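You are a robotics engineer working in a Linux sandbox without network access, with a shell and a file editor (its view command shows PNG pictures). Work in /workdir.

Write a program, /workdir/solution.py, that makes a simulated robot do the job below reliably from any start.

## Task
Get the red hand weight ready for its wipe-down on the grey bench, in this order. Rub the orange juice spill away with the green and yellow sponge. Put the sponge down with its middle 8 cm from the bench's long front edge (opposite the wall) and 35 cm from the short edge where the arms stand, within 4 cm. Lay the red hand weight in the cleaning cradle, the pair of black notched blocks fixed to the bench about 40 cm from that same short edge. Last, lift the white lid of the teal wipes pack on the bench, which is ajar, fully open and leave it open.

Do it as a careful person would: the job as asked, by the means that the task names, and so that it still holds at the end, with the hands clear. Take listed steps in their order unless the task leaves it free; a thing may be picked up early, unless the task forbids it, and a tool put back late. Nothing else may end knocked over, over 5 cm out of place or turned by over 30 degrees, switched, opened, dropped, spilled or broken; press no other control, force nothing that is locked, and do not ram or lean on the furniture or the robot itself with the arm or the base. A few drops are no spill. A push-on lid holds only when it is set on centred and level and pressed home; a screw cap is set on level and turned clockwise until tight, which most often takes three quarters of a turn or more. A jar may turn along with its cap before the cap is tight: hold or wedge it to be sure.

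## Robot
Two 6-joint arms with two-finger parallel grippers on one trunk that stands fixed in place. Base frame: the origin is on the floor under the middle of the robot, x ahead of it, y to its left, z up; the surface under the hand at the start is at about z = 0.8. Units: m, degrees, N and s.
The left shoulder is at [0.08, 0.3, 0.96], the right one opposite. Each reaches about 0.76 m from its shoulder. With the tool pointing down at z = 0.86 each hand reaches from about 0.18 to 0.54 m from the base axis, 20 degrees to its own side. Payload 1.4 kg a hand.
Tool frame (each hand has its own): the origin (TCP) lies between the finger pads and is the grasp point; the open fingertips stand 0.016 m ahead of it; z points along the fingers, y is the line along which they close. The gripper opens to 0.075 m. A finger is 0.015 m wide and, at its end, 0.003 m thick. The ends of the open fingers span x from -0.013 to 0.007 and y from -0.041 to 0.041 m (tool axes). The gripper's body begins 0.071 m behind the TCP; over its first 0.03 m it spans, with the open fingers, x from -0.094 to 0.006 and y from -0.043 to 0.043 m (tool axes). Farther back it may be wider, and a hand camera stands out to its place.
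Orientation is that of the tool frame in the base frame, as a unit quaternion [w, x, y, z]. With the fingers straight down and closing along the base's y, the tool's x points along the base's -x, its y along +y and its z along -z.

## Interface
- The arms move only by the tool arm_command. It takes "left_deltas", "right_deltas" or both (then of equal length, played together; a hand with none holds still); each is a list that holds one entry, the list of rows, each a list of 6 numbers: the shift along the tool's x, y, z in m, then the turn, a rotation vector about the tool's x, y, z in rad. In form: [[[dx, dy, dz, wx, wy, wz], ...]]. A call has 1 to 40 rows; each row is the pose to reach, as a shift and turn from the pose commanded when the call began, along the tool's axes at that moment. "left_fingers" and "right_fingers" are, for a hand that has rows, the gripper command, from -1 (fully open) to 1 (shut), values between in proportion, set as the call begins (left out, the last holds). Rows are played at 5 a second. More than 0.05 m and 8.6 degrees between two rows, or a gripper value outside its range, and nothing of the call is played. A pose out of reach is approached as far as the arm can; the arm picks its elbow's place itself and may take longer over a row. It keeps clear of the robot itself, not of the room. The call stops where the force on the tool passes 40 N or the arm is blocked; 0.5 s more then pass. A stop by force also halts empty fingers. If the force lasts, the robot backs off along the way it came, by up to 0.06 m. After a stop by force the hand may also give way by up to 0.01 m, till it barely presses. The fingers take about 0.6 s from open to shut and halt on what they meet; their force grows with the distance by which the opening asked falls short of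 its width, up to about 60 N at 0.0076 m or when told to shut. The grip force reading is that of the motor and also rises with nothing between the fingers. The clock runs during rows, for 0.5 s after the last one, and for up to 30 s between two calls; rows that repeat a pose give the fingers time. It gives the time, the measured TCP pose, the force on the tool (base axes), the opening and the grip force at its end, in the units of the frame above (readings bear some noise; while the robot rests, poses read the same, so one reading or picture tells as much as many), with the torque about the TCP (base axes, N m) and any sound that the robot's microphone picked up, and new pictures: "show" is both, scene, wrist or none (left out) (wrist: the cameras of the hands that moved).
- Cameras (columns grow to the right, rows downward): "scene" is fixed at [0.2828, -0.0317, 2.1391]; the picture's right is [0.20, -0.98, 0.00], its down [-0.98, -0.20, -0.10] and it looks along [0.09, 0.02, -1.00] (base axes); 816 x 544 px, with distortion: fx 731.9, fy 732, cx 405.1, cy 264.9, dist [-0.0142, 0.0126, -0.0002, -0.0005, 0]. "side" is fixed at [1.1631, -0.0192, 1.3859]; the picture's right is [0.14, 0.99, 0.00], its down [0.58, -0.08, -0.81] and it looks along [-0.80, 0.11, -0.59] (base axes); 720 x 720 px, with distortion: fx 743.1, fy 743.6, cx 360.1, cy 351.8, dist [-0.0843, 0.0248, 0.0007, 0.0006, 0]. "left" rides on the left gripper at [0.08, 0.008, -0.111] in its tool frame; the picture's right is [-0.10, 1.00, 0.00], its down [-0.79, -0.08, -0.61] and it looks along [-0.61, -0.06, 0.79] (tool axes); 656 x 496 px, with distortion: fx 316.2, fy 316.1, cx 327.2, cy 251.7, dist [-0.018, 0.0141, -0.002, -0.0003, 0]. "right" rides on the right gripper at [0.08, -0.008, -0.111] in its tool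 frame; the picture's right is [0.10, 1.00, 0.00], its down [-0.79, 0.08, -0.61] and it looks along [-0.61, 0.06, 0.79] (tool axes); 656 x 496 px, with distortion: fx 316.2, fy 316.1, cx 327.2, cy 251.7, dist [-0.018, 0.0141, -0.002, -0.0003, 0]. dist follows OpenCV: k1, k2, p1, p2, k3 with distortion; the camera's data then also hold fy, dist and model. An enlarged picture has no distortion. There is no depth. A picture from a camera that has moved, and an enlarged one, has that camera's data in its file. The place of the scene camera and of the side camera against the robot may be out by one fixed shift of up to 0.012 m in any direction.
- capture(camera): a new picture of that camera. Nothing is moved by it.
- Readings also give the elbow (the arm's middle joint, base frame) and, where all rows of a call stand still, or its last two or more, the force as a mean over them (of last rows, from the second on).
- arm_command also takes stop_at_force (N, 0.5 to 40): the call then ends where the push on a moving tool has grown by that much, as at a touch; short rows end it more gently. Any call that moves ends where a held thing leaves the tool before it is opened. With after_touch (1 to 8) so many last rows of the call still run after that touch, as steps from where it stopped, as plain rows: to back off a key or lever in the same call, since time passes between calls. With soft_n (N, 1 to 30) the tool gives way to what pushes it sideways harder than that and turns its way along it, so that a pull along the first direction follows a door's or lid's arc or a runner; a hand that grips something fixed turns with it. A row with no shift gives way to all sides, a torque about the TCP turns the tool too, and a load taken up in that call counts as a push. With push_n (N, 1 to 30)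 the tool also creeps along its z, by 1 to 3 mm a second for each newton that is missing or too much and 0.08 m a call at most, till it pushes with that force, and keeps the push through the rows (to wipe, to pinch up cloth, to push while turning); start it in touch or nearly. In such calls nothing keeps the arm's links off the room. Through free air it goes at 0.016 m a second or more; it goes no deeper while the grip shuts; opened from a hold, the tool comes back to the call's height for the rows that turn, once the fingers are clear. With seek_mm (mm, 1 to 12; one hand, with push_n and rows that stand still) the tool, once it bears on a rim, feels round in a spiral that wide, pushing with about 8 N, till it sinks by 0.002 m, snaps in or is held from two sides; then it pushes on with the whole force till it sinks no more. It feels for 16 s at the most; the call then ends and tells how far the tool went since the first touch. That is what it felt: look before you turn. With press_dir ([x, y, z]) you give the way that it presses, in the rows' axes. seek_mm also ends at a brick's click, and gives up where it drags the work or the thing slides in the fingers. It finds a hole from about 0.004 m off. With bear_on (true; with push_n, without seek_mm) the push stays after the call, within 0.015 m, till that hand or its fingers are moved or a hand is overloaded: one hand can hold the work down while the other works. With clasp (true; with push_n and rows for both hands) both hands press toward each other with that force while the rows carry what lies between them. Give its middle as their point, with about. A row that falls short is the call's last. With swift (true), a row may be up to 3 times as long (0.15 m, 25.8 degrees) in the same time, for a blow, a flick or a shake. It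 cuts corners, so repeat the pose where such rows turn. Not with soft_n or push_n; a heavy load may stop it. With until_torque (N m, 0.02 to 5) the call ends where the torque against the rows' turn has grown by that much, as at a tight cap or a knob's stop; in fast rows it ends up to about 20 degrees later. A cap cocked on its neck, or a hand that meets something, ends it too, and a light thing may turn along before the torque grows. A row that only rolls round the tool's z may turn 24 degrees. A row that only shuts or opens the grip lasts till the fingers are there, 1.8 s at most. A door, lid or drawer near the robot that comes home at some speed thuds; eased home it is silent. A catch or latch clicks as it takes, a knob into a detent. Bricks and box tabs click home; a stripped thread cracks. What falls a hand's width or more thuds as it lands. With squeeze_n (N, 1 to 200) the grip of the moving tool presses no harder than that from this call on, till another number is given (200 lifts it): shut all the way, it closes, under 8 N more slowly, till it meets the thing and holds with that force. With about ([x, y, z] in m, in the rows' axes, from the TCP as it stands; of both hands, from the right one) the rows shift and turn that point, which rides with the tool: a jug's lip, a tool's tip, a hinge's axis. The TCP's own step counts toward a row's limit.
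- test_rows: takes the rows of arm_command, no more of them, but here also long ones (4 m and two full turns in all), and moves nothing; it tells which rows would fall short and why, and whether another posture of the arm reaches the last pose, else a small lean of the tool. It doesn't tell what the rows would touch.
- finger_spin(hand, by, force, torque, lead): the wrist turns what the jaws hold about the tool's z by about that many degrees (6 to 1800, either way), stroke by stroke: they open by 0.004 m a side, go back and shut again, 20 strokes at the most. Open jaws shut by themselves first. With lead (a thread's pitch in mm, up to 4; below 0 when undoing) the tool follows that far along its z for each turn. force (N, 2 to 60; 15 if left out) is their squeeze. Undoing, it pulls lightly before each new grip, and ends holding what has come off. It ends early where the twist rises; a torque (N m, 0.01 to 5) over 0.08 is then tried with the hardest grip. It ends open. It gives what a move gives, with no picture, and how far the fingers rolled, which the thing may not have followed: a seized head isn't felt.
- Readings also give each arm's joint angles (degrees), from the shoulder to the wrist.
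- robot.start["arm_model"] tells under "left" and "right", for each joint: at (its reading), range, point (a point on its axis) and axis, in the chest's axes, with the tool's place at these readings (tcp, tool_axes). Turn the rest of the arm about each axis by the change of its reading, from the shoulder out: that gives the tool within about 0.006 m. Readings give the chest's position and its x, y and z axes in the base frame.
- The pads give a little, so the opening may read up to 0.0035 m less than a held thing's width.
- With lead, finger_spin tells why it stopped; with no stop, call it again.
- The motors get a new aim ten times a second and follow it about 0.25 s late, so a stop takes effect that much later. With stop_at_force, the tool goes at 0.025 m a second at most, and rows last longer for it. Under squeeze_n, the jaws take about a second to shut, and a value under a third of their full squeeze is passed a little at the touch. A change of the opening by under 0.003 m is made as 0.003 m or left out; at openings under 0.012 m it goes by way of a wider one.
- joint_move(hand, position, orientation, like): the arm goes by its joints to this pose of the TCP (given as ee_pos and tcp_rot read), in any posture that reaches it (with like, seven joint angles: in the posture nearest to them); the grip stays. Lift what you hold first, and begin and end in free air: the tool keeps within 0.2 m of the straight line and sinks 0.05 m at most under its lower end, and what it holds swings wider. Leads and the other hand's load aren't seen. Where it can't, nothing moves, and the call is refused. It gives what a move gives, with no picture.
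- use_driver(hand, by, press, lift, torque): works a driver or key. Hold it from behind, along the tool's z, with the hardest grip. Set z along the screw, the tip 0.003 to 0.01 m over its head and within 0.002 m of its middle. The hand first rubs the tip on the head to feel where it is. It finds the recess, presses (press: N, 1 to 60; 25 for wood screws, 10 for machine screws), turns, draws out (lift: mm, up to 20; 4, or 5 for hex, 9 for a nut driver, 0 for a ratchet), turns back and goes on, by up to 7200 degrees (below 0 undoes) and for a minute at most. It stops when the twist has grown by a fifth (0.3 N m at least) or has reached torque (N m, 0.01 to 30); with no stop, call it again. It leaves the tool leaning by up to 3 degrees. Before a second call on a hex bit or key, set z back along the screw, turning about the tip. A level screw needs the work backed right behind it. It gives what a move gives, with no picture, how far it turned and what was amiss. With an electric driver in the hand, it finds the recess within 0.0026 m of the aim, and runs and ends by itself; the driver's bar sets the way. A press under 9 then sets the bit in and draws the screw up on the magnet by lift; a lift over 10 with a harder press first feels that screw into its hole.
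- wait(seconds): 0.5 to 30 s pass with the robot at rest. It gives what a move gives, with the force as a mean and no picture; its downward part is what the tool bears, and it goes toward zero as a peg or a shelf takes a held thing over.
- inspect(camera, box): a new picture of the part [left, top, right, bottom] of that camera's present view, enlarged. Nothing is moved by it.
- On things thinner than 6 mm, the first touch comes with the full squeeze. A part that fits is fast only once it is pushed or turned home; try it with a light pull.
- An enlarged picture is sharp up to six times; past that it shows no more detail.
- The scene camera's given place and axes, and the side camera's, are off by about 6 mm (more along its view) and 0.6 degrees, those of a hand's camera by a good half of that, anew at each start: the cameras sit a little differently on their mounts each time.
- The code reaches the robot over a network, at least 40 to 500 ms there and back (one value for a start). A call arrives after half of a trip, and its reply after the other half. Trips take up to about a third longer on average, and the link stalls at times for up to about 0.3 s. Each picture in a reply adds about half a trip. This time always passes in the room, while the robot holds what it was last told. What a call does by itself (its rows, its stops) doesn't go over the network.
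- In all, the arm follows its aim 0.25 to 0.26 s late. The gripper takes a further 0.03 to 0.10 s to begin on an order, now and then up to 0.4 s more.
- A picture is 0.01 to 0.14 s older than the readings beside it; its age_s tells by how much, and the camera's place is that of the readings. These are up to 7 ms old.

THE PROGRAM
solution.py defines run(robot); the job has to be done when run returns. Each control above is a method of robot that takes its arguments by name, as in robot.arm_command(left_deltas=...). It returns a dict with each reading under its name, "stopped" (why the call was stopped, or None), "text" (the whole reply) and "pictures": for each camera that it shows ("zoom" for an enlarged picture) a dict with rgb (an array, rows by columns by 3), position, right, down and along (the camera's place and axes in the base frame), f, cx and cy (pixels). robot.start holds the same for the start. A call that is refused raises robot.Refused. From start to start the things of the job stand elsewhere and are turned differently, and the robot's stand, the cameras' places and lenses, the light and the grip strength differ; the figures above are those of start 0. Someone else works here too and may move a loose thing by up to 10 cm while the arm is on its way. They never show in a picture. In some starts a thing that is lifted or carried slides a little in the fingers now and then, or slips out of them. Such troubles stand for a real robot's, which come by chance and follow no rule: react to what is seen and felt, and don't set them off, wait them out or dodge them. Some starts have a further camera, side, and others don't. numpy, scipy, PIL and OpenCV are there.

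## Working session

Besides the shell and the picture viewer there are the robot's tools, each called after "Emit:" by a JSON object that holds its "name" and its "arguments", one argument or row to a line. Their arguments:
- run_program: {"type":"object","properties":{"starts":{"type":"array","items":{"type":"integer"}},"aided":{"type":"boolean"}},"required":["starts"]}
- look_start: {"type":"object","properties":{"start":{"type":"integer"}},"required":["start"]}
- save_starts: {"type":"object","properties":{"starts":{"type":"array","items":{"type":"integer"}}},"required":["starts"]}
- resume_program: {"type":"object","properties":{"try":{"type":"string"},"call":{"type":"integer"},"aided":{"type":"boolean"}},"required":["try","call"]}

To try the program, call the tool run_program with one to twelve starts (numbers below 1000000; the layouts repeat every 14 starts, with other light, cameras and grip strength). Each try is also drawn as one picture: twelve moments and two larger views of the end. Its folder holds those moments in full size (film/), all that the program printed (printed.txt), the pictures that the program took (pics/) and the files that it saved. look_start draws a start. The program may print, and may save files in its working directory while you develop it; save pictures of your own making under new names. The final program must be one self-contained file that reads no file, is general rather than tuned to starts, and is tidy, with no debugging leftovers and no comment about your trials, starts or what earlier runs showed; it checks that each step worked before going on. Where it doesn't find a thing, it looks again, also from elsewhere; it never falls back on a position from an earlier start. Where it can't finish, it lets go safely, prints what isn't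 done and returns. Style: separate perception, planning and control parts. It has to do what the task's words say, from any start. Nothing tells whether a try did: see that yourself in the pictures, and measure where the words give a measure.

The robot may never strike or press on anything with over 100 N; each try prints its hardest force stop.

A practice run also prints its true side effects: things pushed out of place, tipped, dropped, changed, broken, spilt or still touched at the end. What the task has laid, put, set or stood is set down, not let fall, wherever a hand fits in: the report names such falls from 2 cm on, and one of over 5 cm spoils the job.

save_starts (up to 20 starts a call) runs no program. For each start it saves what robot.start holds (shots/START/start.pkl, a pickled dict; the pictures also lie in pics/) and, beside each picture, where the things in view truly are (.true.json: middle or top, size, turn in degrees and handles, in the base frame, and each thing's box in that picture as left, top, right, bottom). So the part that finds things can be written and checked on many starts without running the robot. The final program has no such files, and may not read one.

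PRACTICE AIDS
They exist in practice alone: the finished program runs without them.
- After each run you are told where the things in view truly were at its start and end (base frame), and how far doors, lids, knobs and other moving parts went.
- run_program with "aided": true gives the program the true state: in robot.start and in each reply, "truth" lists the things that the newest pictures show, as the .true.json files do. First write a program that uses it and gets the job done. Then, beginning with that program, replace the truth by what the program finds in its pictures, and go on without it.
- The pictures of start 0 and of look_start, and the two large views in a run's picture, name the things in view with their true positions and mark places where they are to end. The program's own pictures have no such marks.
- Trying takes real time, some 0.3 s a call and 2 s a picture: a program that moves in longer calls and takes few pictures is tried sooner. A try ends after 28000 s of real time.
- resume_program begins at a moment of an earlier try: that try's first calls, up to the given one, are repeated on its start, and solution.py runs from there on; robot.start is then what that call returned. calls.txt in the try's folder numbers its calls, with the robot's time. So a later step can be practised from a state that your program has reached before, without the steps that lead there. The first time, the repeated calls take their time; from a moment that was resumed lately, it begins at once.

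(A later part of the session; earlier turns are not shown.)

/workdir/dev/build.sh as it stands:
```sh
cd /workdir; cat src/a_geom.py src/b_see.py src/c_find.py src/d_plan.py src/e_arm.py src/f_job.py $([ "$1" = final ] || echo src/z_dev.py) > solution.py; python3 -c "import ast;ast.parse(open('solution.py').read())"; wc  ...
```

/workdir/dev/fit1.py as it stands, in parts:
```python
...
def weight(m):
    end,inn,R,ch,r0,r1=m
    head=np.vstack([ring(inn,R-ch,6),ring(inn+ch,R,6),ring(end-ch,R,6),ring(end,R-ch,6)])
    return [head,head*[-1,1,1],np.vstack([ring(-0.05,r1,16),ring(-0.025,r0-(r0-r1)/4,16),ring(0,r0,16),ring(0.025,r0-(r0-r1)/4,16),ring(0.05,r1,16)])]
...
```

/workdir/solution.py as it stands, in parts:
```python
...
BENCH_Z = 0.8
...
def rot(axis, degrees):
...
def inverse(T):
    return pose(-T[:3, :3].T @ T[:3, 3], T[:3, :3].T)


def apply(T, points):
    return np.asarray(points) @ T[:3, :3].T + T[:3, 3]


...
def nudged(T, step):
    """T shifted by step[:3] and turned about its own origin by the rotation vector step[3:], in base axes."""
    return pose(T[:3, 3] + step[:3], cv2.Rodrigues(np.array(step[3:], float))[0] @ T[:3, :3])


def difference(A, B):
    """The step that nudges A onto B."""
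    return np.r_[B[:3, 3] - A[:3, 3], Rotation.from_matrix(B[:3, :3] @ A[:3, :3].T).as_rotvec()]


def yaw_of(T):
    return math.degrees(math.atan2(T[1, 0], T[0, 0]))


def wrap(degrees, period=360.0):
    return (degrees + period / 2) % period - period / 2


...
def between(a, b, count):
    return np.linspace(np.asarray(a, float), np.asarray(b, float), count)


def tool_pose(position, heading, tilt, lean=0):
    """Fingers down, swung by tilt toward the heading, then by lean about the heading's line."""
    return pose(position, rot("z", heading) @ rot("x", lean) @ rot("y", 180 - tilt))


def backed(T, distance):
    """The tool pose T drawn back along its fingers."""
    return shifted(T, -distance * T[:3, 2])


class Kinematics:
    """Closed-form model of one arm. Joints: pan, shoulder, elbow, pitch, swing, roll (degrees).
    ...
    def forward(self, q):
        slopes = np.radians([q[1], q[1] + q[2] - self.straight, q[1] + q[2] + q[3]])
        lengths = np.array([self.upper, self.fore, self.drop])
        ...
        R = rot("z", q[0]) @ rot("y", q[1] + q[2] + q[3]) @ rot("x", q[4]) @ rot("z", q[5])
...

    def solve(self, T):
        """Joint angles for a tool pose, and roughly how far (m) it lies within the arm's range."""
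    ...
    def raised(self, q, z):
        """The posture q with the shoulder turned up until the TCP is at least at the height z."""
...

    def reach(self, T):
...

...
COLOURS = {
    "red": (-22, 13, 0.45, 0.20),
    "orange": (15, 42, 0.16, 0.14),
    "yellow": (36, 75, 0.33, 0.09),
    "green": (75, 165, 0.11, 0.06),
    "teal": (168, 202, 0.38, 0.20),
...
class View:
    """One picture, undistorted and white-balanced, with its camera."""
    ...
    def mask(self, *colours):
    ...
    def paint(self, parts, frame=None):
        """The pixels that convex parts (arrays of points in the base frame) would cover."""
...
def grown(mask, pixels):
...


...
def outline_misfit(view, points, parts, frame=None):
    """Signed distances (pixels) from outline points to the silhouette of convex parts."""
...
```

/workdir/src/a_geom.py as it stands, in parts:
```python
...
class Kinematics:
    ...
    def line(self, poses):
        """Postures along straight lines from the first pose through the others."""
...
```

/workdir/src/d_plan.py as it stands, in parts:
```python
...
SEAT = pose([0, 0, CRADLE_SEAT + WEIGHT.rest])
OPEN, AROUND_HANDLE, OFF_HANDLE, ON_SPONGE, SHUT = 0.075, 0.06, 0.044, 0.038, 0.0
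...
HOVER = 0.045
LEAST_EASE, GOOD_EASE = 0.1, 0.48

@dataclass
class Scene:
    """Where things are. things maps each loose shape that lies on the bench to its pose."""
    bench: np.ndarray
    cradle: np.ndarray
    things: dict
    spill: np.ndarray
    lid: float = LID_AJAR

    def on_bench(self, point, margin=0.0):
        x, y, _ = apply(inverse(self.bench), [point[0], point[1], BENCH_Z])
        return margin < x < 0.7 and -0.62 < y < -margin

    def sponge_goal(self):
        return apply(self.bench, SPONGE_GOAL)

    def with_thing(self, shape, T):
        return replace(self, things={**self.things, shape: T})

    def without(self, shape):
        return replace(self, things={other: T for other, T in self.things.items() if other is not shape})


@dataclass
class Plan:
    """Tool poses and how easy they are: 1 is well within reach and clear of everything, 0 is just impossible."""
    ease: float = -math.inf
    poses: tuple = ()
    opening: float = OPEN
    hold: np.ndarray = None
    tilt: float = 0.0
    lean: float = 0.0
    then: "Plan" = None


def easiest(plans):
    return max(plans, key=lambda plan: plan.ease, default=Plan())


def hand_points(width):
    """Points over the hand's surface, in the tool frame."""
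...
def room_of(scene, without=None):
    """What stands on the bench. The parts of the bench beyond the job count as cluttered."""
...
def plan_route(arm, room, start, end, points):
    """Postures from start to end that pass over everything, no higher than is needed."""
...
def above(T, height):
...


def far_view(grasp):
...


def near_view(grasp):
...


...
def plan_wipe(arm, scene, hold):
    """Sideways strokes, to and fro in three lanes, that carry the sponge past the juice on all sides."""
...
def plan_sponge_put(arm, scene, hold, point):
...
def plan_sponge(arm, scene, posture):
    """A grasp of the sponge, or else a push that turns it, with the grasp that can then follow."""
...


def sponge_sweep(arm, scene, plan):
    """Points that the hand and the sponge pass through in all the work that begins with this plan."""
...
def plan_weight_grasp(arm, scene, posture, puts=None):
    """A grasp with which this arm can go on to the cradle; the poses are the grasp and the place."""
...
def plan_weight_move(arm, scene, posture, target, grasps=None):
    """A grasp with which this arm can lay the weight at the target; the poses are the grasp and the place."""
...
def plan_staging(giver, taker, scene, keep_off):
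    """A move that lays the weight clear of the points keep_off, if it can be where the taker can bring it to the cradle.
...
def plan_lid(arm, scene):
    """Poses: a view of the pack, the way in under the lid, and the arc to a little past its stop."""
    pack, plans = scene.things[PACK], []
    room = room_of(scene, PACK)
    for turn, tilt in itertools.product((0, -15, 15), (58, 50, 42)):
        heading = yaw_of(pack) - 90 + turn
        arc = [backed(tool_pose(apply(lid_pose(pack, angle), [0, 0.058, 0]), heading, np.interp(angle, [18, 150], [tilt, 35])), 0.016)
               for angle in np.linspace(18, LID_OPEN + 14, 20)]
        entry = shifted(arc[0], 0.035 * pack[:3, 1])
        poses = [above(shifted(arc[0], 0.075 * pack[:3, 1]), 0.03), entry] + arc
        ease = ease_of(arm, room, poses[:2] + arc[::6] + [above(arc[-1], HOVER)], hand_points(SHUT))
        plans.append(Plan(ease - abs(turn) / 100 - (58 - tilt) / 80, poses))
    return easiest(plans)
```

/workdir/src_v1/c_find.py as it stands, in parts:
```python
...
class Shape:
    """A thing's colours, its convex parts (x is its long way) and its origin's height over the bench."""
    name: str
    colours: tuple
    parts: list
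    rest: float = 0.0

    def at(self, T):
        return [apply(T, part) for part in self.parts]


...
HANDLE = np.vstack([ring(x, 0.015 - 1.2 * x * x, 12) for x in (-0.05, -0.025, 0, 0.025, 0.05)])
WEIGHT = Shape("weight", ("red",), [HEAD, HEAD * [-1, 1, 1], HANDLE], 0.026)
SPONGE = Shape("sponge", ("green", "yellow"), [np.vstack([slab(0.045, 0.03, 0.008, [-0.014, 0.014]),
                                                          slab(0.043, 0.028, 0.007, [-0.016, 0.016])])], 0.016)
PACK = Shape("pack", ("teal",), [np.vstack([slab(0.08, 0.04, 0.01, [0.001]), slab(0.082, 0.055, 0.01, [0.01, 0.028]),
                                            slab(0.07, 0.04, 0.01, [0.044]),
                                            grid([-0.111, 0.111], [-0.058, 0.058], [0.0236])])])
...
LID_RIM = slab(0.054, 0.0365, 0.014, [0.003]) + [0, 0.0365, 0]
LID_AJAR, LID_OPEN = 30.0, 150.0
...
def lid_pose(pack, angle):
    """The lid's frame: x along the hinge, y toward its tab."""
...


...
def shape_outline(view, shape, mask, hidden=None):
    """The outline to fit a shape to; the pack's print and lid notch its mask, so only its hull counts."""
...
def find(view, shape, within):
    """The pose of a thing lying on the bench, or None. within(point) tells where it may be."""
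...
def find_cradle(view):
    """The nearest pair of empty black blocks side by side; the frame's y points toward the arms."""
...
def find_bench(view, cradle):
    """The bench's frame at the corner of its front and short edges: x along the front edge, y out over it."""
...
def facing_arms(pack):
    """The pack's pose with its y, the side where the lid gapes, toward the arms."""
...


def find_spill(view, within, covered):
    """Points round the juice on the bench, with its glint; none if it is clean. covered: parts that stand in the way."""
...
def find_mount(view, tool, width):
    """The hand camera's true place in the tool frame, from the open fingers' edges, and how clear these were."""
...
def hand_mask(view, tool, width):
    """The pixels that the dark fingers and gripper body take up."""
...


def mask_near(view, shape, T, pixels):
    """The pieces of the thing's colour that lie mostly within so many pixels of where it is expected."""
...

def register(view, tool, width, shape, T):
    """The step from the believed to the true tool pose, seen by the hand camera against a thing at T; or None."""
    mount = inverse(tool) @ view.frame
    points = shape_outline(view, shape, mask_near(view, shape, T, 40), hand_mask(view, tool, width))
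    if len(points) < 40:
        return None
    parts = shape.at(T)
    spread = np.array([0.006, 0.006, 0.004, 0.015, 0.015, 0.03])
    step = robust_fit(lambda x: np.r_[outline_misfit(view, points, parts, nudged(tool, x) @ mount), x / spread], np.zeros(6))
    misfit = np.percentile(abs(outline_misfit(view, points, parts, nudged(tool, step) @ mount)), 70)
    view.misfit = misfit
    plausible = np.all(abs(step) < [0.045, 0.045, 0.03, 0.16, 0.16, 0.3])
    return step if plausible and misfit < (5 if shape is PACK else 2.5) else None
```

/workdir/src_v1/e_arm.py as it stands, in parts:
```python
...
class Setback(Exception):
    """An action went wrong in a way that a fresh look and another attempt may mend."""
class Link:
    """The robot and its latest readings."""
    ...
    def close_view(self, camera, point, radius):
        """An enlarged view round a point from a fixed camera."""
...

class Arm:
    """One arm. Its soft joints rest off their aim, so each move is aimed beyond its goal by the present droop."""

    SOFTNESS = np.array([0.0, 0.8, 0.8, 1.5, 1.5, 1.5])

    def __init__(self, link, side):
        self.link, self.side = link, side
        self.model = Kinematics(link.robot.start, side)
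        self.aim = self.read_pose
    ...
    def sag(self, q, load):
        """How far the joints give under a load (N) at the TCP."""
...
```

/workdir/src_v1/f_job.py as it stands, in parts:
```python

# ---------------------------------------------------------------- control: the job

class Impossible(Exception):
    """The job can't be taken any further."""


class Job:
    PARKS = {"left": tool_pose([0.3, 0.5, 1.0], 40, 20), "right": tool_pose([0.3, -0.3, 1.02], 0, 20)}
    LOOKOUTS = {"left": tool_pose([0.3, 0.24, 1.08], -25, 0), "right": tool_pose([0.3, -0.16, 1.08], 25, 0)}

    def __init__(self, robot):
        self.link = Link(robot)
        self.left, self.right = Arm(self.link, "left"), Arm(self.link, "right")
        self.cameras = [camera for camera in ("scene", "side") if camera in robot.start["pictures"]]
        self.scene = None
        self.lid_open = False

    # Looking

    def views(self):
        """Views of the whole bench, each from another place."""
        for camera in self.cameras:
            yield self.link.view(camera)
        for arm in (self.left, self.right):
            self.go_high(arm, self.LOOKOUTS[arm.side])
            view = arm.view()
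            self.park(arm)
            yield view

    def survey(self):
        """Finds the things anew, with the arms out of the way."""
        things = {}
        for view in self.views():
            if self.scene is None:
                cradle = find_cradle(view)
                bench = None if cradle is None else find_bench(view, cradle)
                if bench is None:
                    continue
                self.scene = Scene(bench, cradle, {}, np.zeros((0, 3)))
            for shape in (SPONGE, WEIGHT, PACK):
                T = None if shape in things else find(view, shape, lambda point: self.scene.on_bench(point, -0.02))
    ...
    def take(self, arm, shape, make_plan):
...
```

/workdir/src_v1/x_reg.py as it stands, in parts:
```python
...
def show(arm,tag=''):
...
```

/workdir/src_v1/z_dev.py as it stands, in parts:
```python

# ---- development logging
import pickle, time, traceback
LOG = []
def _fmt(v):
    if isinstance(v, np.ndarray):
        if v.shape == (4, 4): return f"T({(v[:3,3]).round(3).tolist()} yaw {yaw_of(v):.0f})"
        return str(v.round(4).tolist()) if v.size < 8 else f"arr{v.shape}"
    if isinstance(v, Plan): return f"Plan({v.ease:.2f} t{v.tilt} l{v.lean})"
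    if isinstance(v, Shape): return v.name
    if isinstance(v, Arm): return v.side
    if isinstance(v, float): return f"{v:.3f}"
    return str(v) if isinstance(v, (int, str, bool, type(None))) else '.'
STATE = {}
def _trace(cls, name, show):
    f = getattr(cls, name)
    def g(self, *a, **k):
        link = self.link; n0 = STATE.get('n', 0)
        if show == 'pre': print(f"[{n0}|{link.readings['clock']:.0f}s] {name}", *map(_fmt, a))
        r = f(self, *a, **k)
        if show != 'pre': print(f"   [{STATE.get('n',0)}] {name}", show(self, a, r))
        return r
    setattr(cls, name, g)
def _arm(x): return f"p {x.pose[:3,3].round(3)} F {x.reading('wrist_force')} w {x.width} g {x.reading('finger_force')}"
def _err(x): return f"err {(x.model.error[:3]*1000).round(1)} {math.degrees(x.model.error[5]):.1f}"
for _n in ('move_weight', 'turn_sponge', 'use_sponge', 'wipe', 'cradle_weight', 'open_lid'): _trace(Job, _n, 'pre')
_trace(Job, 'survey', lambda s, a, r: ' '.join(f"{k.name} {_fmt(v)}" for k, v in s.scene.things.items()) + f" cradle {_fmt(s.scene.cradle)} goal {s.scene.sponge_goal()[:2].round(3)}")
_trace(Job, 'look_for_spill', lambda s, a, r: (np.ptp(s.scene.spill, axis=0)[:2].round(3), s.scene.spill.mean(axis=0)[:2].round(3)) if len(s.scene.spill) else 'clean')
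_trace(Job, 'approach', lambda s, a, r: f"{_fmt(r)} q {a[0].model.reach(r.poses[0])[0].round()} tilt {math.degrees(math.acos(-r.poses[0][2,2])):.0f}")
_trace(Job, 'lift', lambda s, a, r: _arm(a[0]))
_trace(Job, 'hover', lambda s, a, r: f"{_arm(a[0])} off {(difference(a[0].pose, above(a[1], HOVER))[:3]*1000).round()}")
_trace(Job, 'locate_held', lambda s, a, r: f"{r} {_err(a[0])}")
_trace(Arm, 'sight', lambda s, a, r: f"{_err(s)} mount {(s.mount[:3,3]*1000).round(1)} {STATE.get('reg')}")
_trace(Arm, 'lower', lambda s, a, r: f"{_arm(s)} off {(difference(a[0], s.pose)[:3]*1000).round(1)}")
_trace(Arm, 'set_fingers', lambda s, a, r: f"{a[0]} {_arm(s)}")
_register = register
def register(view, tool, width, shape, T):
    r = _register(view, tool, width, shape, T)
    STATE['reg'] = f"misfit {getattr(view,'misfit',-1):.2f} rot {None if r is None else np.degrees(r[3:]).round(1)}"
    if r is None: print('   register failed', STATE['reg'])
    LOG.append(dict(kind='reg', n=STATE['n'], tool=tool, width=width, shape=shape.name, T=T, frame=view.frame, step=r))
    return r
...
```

```bash
cd /workdir && python3 - <<'E'
p='src/e_arm.py'; s=open(p).read()
a=s.index('class Arm:')
s=s[:a]+'''@dataclass
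class Leg:
    """Postures to pass through at a pace (m a row), with a load (N) on the tool; a load below zero presses down."""
    postures: list
    pace: float
    load: float = 0.0


class Arm:
    """One arm. Its joints are springs with friction, so each is aimed beyond its goal by what load and friction take."""

    FRICTION = np.array([0.18, 0.65, 0.5, 0.35, 0.3, 0.3])  # degrees
    MOST_ROWS = 40

    def __init__(self, link, side):
        self.link, self.side = link, side
        self.model = Kinematics(link.robot.start, side)
        self.aim, self.load, self.bias = self.read_pose, 0.0, np.zeros(6)
        self.mount, self.mount_contrast = find_mount(View(link.robot.start["pictures"][side]), self.pose, self.width)
        self.tilt_doubt = 0.05
        self.held, self.hold = None, None

    def reading(self, name):
        return self.link.readings[f"{self.side}_{name}"]

    @property
    def read_pose(self):
        return pose(self.reading("ee_pos"), Rotation.from_quat(np.roll(self.reading("tcp_rot"), -1)).as_matrix())

    @property
    def pose(self):
        return nudged(self.read_pose, self.model.error)

    @property
    def posture(self):
        return self.model.solve(self.read_pose)[0]

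    @property
    def slack(self):
        """How far the joints rest from their aim, beyond what the load and the known bias account for."""
        return self.model.solve(self.aim)[0] - self.posture - self.model.sag(self.posture, self.load) - self.bias

    @property
    def width(self):
        return self.reading("width")

    def points(self):
        """The hand and what it holds, in the tool frame."""
        held = self.held.at(self.hold) if self.held else []
        return np.vstack([hand_points(self.width), *held])

    def send(self, targets, opening=None):
        """Plays tool poses as they are, and gives the reason if the robot stopped short."""
        for first in range(0, len(targets), self.MOST_ROWS):
            chunk = targets[first:first + self.MOST_ROWS]
            steps = [inverse(self.aim) @ T for T in chunk]
            rows = [np.r_[step[:3, 3], Rotation.from_matrix(step[:3, :3]).as_rotvec()].tolist() for step in steps]
            arguments = {f"{self.side}_deltas": [rows]}
            if opening is not None:
                arguments[f"{self.side}_fingers"] = 1 - 2 * opening / OPEN
            stopped = self.link.call("arm_command", **arguments)["stopped"]
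            if stopped:
                self.aim, self.load = self.read_pose, 0.0
                return stopped
            self.aim = chunk[-1]
        return None

    def drive(self, *legs):
        """Plays the legs in one call, faster than their pace if that is what it takes."""
        model, posture, lead = self.model, self.posture, self.slack
        aims, paces = [model.solve(self.aim)[0]], []
        for leg in legs:
            for goal in leg.postures:
                lead, posture = np.clip(lead + 3 * (goal - posture), -self.FRICTION, self.FRICTION), goal
                aim = np.clip(goal + model.sag(goal, leg.load) + lead + self.bias, model.low + [1, 1, 12, 1, 1, 1], model.high - 1)
                steps = list(between(aims[-1], aim, 2 + int(abs(aim - aims[-1]).max()))[1:])
                aims += steps
                paces += [leg.pace] * len(steps)
        poses = [model.forward(q) for q in aims]
        steps = np.array([difference(A, B) for A, B in zip(poses, poses[1:])])
        shifts, turns = np.linalg.norm(steps[:, :3], axis=1), np.linalg.norm(steps[:, 3:], axis=1)
        fewest = np.maximum(shifts / 0.045, turns / 0.135) + 1e-9
        rows = np.maximum(shifts, turns / 5) / paces
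        for _ in range(10):
            rows = np.maximum(fewest, rows * min(1, (self.MOST_ROWS - 0.5) / (rows.sum() + 1e-9)))
        way = np.r_[0, np.cumsum(rows)]
        marks = np.linspace(0, way[-1], 1 + math.ceil(way[-1]))[1:]
        self.load = legs[-1].load
        stopped = self.send([model.forward(q) for q in np.column_stack([np.interp(marks, way, joint) for joint in np.transpose(aims)])])
        if stopped:
            raise Setback(stopped)

    def follow(self, poses, pace=0.012, load=0.0):
        """Takes the tool along straight lines through the poses."""
        self.drive(Leg(self.model.line([self.pose, *poses]), pace, load))

    def settle(self, T, pace=0.012):
        """Goes to a pose in free air, and mends what is left of the way."""
        for _ in range(3):
            step = difference(self.pose, T)
            if np.linalg.norm(step[:3]) < 0.003 and np.linalg.norm(step[3:]) < 0.025:
                break
            self.follow([T], pace)
            self.bias = self.bias + self.slack - np.clip(self.slack, -self.FRICTION, self.FRICTION)

    def travel(self, T, room):
        """Goes to the pose over whatever is in the way."""
        self.drive(Leg(plan_route(self.model, room, self.posture, self.model.reach(T)[0], self.points()), 0.028))

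    def go_high(self, T):
        """Goes to a pose well over everything on the bench, and takes up an aim that a stop has left unknown."""
        start, end = self.posture, self.model.solve(T)[0]
        if abs(end - start).max() > 8:
            self.drive(Leg([self.model.raised(q, BENCH_Z + 0.19) for q in between(start, end, 30)] + [end], 0.03))
        self.bias = np.zeros(6)
        if np.any(abs(self.slack) > self.FRICTION + 1.2):
            self.aim = self.read_pose

    def carry(self, place, room, press=None):
        """Lifts the held thing and takes it to above a place; with press (N), down onto it as well.

        The weight pulls the arm so far off its aim that it counts as blocked when it stands still, so all is one call."""
        model, load = self.model, self.held.newtons
        over = above(place, HOVER)
        rise = model.line([self.pose, above(self.pose, max(0.0, BENCH_Z + self.held.rest + HOVER - (self.pose @ self.hold)[2, 3]))])
        legs = [Leg([self.posture], 0.03, load), Leg(rise, 0.012, load),
                Leg(plan_route(model, room, rise[-1], model.reach(over)[0], self.points()), 0.018, load)]
        self.drive(*legs, *([] if press is None else self.landing(over, place, press)))

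    def landing(self, start, place, press):
        """The legs that lower the held thing onto a place, until that has taken its weight and press (N) more."""
        return [Leg(self.model.line([start, above(place, -0.001 * self.held.newtons)]), 0.008, self.held.newtons),
                Leg([self.model.reach(place)[0]], 0.008 + 0.002 * self.held.newtons, -press)]

    def relax(self):
        """Takes all push off the tool where it stands."""
        self.drive(Leg([self.posture], 0.02))

    def set_fingers(self, opening):
        """Closing on something soft can end the call early, so it is given twice if need be."""
        if self.send([self.aim] * 4, opening):
            self.send([self.aim] * 4, opening)

    def view(self):
        """The hand camera's view, with its place mended by where it shows the open fingers."""
        view = self.link.view(self.side)
        view.frame = self.pose @ inverse(self.read_pose) @ view.frame
        if self.width > 0.055:
            mount, contrast = find_mount(view, self.pose, self.width)
            if contrast > self.mount_contrast:
                self.mount, self.mount_contrast = mount, contrast
        view.frame = self.pose @ self.mount
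        return view

    def sight(self, shape, T):
        """Learns from the hand camera where the tool truly is against a thing at T; gives the size of the correction."""
        step = register(self.view(), self.pose, self.width, shape, T, self.tilt_doubt)
        if step is None:
            raise Setback(f"the {shape.name} is not where it was seen")
        self.model.error = difference(self.read_pose, nudged(self.pose, step))
        self.tilt_doubt = 0.018
        return np.linalg.norm(step[:3])
'''
open(p,'w').write(s)

p='src/c_find.py'; s=open(p).read()
s=s.replace('''    """A thing's colours, its convex parts (x is its long way) and its origin's height over the bench."""''','''    """A thing's colours, its convex parts (x is its long way), its origin's height over the bench and its weight."""''')
s=s.replace("    rest: float = 0.0\n","    rest: float = 0.0\n    newtons: float = 0.0\n")
s=s.replace("HANDLE], 0.026)","HANDLE], 0.026, 9.8)")
a=s.index('def register')
s=s[:a]+'''def register(view, tool, width, shape, T, tilt_doubt):
    """The step from the believed to the true tool pose, seen by the hand camera against a thing at T; or None."""
    mount = inverse(tool) @ view.frame
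    points = shape_outline(view, shape, mask_near(view, shape, T, 50), hand_mask(view, tool, width))
    if len(points) < 40:
        return None
    spread = np.array([0.012, 0.012, 0.01, tilt_doubt, tilt_doubt, 0.05])
    blur = 2.5 if shape is PACK else 1.0
    best, least = None, 2.5
    for roll in (0, 20, 40) if shape is WEIGHT else (0,):
        parts = shape.at(T @ pose(rotation=rot("x", roll)))

        def misfit(step):
            return outline_misfit(view, points, parts, nudged(tool, step) @ mount) / blur

        def tempered(step, scale):
            distances = misfit(step)
            return np.r_[distances / (1 + (distances / scale) ** 2) ** 0.25 * math.sqrt(30 / len(points)), step / spread]

        step = np.zeros(6)
        for scale in (20, 1):
            step = least_squares(tempered, step, x_scale=spread, max_nfev=30, args=(scale,)).x
        rest = np.percentile(abs(misfit(step)), 70)
        if rest < least and np.all(abs(step) < [0.045, 0.045, 0.03, 0.16, 0.16, 0.3]):
            best, least = step, rest
    return best


def has_moved(before, now, shape, T):
    """Whether a fixed camera shows a thing's colours near its place where it showed none before."""
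    fresh = now.mask(*shape.colours) & (1 - grown(before.mask(*COLOURS), 2)) & grown(now.paint(shape.at(T)), 65)
    return fresh.sum() > 130
'''
open(p,'w').write(s)

open('src/f_job.py','w').write('''

# ---------------------------------------------------------------- control: the job

class Job:
    """Looks, does the first step that is still open, and looks again, until all is done."""

    PARKS = {"left": tool_pose([0.3, 0.5, 1.0], 40, 20), "right": tool_pose([0.3, -0.3, 1.02], 0, 20)}
    LOOKOUTS = {"left": tool_pose([0.3, 0.24, 1.08], -25, 0), "right": tool_pose([0.3, -0.16, 1.08], 25, 0)}
    MOST_ROUNDS = 18

    def __init__(self, robot):
        self.link = Link(robot)
        self.left, self.right = Arm(self.link, "left"), Arm(self.link, "right")
        self.cameras = [camera for camera in ("scene", "side") if camera in robot.start["pictures"]]
        self.scene, self.overview, self.stain = None, None, None
        self.wipes, self.stagings, self.lid_open = 0, 0, False
        self.steps = [("rub the spill away", self.use_sponge), ("put the sponge down at its place", self.use_sponge),
                      ("lay the weight in the cradle", self.cradle_weight), ("open the lid", self.open_lid)]

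    # Looking

    def views(self):
        """Views of the whole bench, each from another place."""
        yield self.overview
        for camera in self.cameras[1:]:
            yield self.link.view(camera)
        for arm in (self.left, self.right):
            arm.go_high(self.LOOKOUTS[arm.side])
            view = arm.view()
            arm.go_high(self.PARKS[arm.side])
            yield view

    def survey(self):
        """Finds the things anew, with the arms out of the way."""
        self.overview, things = self.link.view(self.cameras[0]), {}
        for view in self.views():
            if self.scene is None:
                cradle = find_cradle(view)
                bench = None if cradle is None else find_bench(view, cradle)
                if bench is None:
                    continue
                self.scene = Scene(bench, cradle, {}, np.zeros((0, 3)))
            for shape in (SPONGE, WEIGHT, PACK):
                T = None if shape in things else find(view, shape, lambda point: self.scene.on_bench(point, -0.02))
                if T is not None:
                    things[shape] = facing_arms(T) if shape is PACK else T
            if len(things) == 3:
                self.scene.things = things
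                return
        raise Setback("not found: " + ", ".join(shape.name for shape in (SPONGE, WEIGHT, PACK) if shape not in things))

    def look_for_spill(self):
        """Looks over the whole bench until the juice is found; once it has been wiped, closely at what is left."""
        scene = self.scene
        covered = [part for shape, T in scene.things.items() for part in shape.at(T)]
        covered.append(np.vstack([apply(lid_pose(scene.things[PACK], angle), LID_RIM) for angle in (0, 60, LID_OPEN)]))
        covered += [apply(arm.pose, arm.points()) for arm in (self.left, self.right) if arm.held]
        if self.stain is None:
            for view in self.views():
                scene.spill = find_spill(view, lambda point: scene.on_bench(point) and point[1] > scene.cradle[1, 3] - 0.15, covered)
                if len(scene.spill):
                    self.stain = scene.spill.mean(axis=0)
                    return
            raise Setback("not found: spill")
        if self.wipes:
            view = self.link.close_view(self.cameras[0], self.stain, 0.16)
            scene.spill = find_spill(view, lambda point: np.linalg.norm(point - self.stain) < 0.12, covered)

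    def sight(self, arm, shape):
        """Makes sure that nothing has been moved, and then finds the hand's true place against a thing."""
        view = self.link.view(self.cameras[0])
        for other, T in self.scene.things.items():
            if has_moved(self.overview, view, other, T):
                raise Setback(f"the {other.name} has been moved")
        return arm.sight(shape, self.scene.things[shape])

    # Moving

    def approach(self, arm, shape, plan, make_plan):
        """Brings the open hand to just short of a plan's first pose, looking and planning again on the way."""
        for _ in range(3):
            if plan.ease < LEAST_EASE:
                raise Setback(f"the {shape.name} can't be reached")
            arm.set_fingers(max(plan.opening, AROUND_HANDLE))
            arm.travel(far_view(plan.poses[0]), room_of(self.scene))
            self.sight(arm, shape)
            plan = make_plan()
            if plan.ease > LEAST_EASE and abs(arm.model.reach(far_view(plan.poses[0]))[0] - arm.posture).max() < 30:
                break
        else:
            raise Setback(f"the {shape.name} can't be reached")
        for _ in range(3):
            arm.settle(near_view(plan.poses[0]))
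            if self.sight(arm, shape) < 0.006:
                break
        if abs(arm.width - plan.opening) > 0.005:
            arm.set_fingers(plan.opening)
        return plan

    def grasp(self, arm, shape, plan):
        arm.settle(backed(plan.poses[0], 0.035), 0.008)
        arm.settle(plan.poses[0], 0.008)
        arm.set_fingers(ON_SPONGE if shape is SPONGE else SHUT)
        arm.held, arm.hold = shape, plan.hold
        self.check_grip(arm)
        self.scene = self.scene.without(shape)

    @staticmethod
    def check_grip(arm):
        firm = arm.reading("finger_force") > 1.5 and arm.width > 0.025 if arm.held is SPONGE else 0.018 < arm.width < 0.037
        if not firm:
            shape, arm.held = arm.held, None
            raise Setback(f"the {shape.name} is not in the fingers")

    def check_landed(self, arm, place):
        self.check_grip(arm)
        if arm.pose[2, 3] > place[2, 3] + 0.022:
            raise Setback(f"the {arm.held.name} came to rest too high")

    def release(self, arm):
        """Opens, and draws the hand clear the way its fingers allow."""
        arm.relax()
        shape, arm.held = arm.held, None
        arm.set_fingers(OFF_HANDLE if shape is WEIGHT else OPEN)
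        clear = backed(arm.pose, 0.055 if shape is WEIGHT else 0.005)
        arm.follow([clear, above(clear, 0.035)], pace=0.009)

    def bring_weight(self, arm, make_plan):
        plan = self.approach(arm, WEIGHT, make_plan(), make_plan)
        self.grasp(arm, WEIGHT, plan)
        arm.carry(plan.poses[1], room_of(self.scene), press=1)
        self.check_landed(arm, plan.poses[1])
        self.release(arm)

    def stage_weight(self, keep_off, ease):
        """Has the left arm lay the weight elsewhere, if that promises better than ease for the right one."""
        plan = plan_staging(self.left.model, self.right.model, self.scene, keep_off)
        if self.stagings == 4 or plan.ease < LEAST_EASE or plan.then.ease < ease:
            return False
        self.stagings += 1
        self.bring_weight(self.left, lambda: plan_weight_move(self.left.model, self.scene, self.left.posture, plan.poses[0]))
        return True

    # The steps

    def use_sponge(self):
        """Wipes up what is left of the juice and puts the sponge at its goal, or first makes that possible."""
        arm, bare = self.left, self.scene.without(WEIGHT)

        def make_plan(scene=self.scene):
            return plan_sponge(arm.model, scene, arm.posture)

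        plan = make_plan()
        freer = make_plan(bare) if plan.ease < GOOD_EASE else plan
        if freer.ease > max(plan.ease, 0) + 0.1 and self.stage_weight(sponge_sweep(arm.model, bare, freer), -math.inf):
            return
        plan = self.approach(arm, SPONGE, plan, make_plan)
        if plan.then:
            self.turn_sponge(arm, plan.poses)
            return
        self.grasp(arm, SPONGE, plan)
        place = plan_sponge_put(arm.model, self.scene, arm.hold, self.scene.sponge_goal()).poses[0]
        for press in (4, 6, 8):
            if len(self.scene.spill):
                self.wipe(arm, press)
            arm.carry(place, room_of(self.scene))
            self.check_grip(arm)
            self.look_for_spill()
            if not len(self.scene.spill):
                break
        arm.drive(*arm.landing(arm.pose, place, 1.5))
        self.check_landed(arm, place)
        self.release(arm)

    @staticmethod
    def turn_sponge(arm, poses):
        arm.set_fingers(SHUT)
        arm.follow([above(poses[0], 0.025)])
        arm.settle(poses[0])
        arm.follow(poses[1:], pace=0.006)
        arm.follow([above(backed(arm.pose, 0.02), 0.04)])

    def wipe(self, arm, press):
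        strokes = plan_wipe(arm.model, self.scene, arm.hold).poses
        arm.carry(strokes[0], room_of(self.scene), press)
        self.check_landed(arm, strokes[0])
        self.wipes += 1
        for first in range(0, len(strokes) - 1, 4):
            arm.drive(Leg(arm.model.line(strokes[first:first + 5]), 0.011, -press))
            self.check_grip(arm)

    def cradle_weight(self):
        def make_plan():
            return plan_weight_grasp(self.right.model, self.scene, self.right.posture)

        ease = make_plan().ease
        if ease > GOOD_EASE or not self.stage_weight(np.zeros((0, 3)), ease + 0.1):
            self.bring_weight(self.right, make_plan)

    def open_lid(self):
        arm = max((self.right, self.left), key=lambda arm: plan_lid(arm.model, self.scene).ease)
        view, entry, *arc = plan_lid(arm.model, self.scene).poses
        arm.set_fingers(SHUT)
        arm.travel(view, room_of(self.scene))
        for _ in range(3):
            if self.sight(arm, PACK) < 0.008:
                break
            arm.settle(view)
        arm.settle(entry)
        arm.settle(arc[0], 0.008)
        arm.follow(arc[1:], pace=0.006)
        for sunk in np.arange(0.008, 0.036, 0.007):
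            arm.follow([above(arc[-1], -sunk)], pace=0.005)
            if arm.pose[2, 3] > arc[-1][2, 3] - sunk + 0.008:
                break
        arm.follow([above(backed(arm.pose, 0.03), 0.035)])
        self.scene.lid = LID_OPEN
        self.lid_open = True

    # The whole

    def open_steps(self):
        """The steps that the last survey shows as not done, in their order."""
        scene = self.scene
        seated = inverse(scene.cradle @ SEAT) @ scene.things[WEIGHT]
        done = [not len(scene.spill),
                np.linalg.norm(scene.things[SPONGE][:3, 3] - scene.sponge_goal()) < 0.028,
                abs(seated[0, 3]) < 0.012 and abs(seated[1, 3]) < 0.016 and abs(wrap(yaw_of(seated), 180)) < 10,
                self.lid_open]
        return [step for step, is_done in zip(self.steps, done) if not is_done]

    def let_go(self, arm):
        """Sets down whatever the hand still holds, and gets the arm out of the way."""
        if arm.held:
            self.check_grip(arm)
            below = above(arm.pose, BENCH_Z + arm.held.rest - (arm.pose @ arm.hold)[2, 3])
            try:
                arm.drive(*arm.landing(arm.pose, below, 1))
            finally:
                self.release(arm)
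        arm.go_high(self.PARKS[arm.side])

    def run(self):
        steps = self.steps
        for rounds_left in range(self.MOST_ROUNDS, -2, -1):
            try:
                for arm in (self.left, self.right):
                    self.let_go(arm)
                self.survey()
                self.look_for_spill()
                steps = self.open_steps()
                if not steps or rounds_left <= 0:
                    break
                steps[0][1]()
            except (Setback, self.link.robot.Refused) as setback:
                print("Setback:", setback)
        print("Not done: " + "; ".join(name for name, _ in steps) if steps else "All done.")


def run(robot):
    Job(robot).run()
''')

p='src/d_plan.py'; s=open(p).read()
s=s.replace('''    """Poses: a view of the pack, the way in under the lid, and the arc to a little past its stop."""''','''    """Poses: a view of the pack, the way in under the lid, and the arc to its stop."""''')
s=s.replace('''        arc = [backed(tool_pose(apply(lid_pose(pack, angle), [0, 0.058, 0]), heading, np.interp(angle, [18, 150], [tilt, 35])), 0.016)
               for angle in np.linspace(18, LID_OPEN + 14, 20)]
''','''        angles = np.linspace(18, LID_OPEN, 19)
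        tips = [apply(lid_pose(pack, angle), [0, np.interp(angle, [60, 110], [0.058, 0.048]), 0]) for angle in angles]
        arc = [backed(tool_pose(tip, heading, swing), 0.016) for tip, swing in zip(tips, np.linspace(tilt, 35, len(tips)))]
''')
open(p,'w').write(s)

open('src/z_dev.py','w').write('''

# ---- development logging
import pickle, time, traceback
LOG = []
STATE = {'n': 0, 'truth': {}}
def _fmt(v):
    if isinstance(v, np.ndarray):
        if v.shape == (4, 4): return f"T({(v[:3,3]).round(3).tolist()} yaw {yaw_of(v):.0f})"
        return str(v.round(4).tolist()) if v.size < 8 else f"arr{v.shape}"
    if isinstance(v, Plan): return f"Plan({v.ease:.2f} t{v.tilt} l{v.lean}{' turn' if v.then else ''})"
    if isinstance(v, Shape): return v.name
    if isinstance(v, Arm): return v.side
    if isinstance(v, float): return f"{v:.3f}"
    return str(v) if isinstance(v, (int, str, bool, type(None))) else '.'
def _trace(cls, name, show):
    f = getattr(cls, name)
    def g(self, *a, **k):
        if show == 'pre': print(f"[{STATE['n']}|{self.link.readings['clock']:.0f}s] {name}", *map(_fmt, a))
        r = f(self, *a, **k)
        if show != 'pre': print(f"   [{STATE['n']}] {name}", show(self, a, r))
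        return r
    setattr(cls, name, g)
def _arm(x): return f"p {x.pose[:3,3].round(3)} F {x.reading('wrist_force')} w {x.width} g {x.reading('finger_force')}"
def _err(x): return f"err {(x.model.error[:3]*1000).round(1)} {np.degrees(x.model.error[3:]).round(1)}"
def _off(x, T): d = difference(T, x.pose); return f"off {(d[:3]*1000).round(1)} {np.degrees(d[3:]).round(1)}"
for _n in ('bring_weight', 'use_sponge', 'wipe', 'cradle_weight', 'open_lid'): _trace(Job, _n, 'pre')
def _survey(s, a, r):
    if s.lid_open or STATE.get('first', True):
        STATE['first'] = False
        s.link.close_view('scene', s.scene.things[PACK][:3, 3] + [0.03, 0, 0.06], 0.11)
        LOG.append(dict(kind='lidzoom', n=STATE['n'], pack=s.scene.things[PACK], picture=LOG[-1]['pictures']['zoom']))
    return ' '.join(f"{k.name} {_fmt(v)}" for k, v in s.scene.things.items()) + f" cradle {_fmt(s.scene.cradle)} goal {s.scene.sponge_goal()[:2].round(3)}"
_trace(Job, 'survey', _survey)
_trace(Job, 'look_for_spill', lambda s, a, r: (np.ptp(s.scene.spill, axis=0)[:2].round(3), s.scene.spill.mean(axis=0)[:2].round(3)) if len(s.scene.spill) else 'clean')
_trace(Job, 'approach', lambda s, a, r: f"{_fmt(r)} q {a[0].model.reach(r.poses[0])[0].round()} tilt {math.degrees(math.acos(-r.poses[0][2,2])):.0f}")
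_trace(Job, 'grasp', lambda s, a, r: f"{_arm(a[0])} {_off(a[0], a[2].poses[0])}")
_trace(Job, 'check_landed', lambda s, a, r: f"{_arm(a[0])} {_off(a[0], a[1])} q {a[0].posture.round()}")
_trace(Arm, 'sight', lambda s, a, r: f"{_err(s)} mount {(s.mount[:3,3]*1000).round(1)} bias {s.bias.round(1)}")
_register = register
def register(view, tool, width, shape, T, doubt):
    r = _register(view, tool, width, shape, T, doubt)
    if r is None: print('   register failed')
    LOG.append(dict(kind='reg', n=STATE['n'], tool=tool, width=width, shape=shape.name, T=T, frame=view.frame, step=r, doubt=doubt))
    return r
_call = Link.call
def call(self, control, **k):
    r = _call(self, control, **k); STATE['n'] += 1
    if r.get('stopped'): print('   STOP', STATE['n'], r['stopped'][:150])
    for key in r:
        if 'reach' in key or 'sound' in key: print('   NOTE', STATE['n'], key, str(r[key])[:200])
    LOG.append(dict(kind=control, n=STATE['n'], args=k, pictures=r.get('pictures'), truth=r.get('truth'), text=r.get('text'), read={a: b for a, b in self.readings.items() if a not in ('pictures', 'truth', 'text', 'arm_model')}))
    return r
Link.call = call
_send = Arm.send
def send(self, targets, opening=None):
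    r = _send(self, targets, opening)
    LOG.append(dict(kind='send', n=STATE['n'], side=self.side, aim=self.aim, read=self.read_pose, held=self.held and self.held.name, F=self.reading('wrist_force'), M=self.reading('wrist_torque'), error=self.model.error, last=[self.model.solve(T)[0] for T in targets], load=self.load, bias=self.bias))
    return r
Arm.send = send
_run = run
def run(robot):
    t0 = time.time()
    try: _run(robot)
    except Exception: traceback.print_exc()
    print('calls', STATE['n'], 'real', round(time.time() - t0))
    pickle.dump(LOG, open('log.pkl', 'wb'))
''')
E
sh dev/build.sh; python3 -m pyflakes solution.py 2>/dev/null | head
```

```text
1398 solution.py
```

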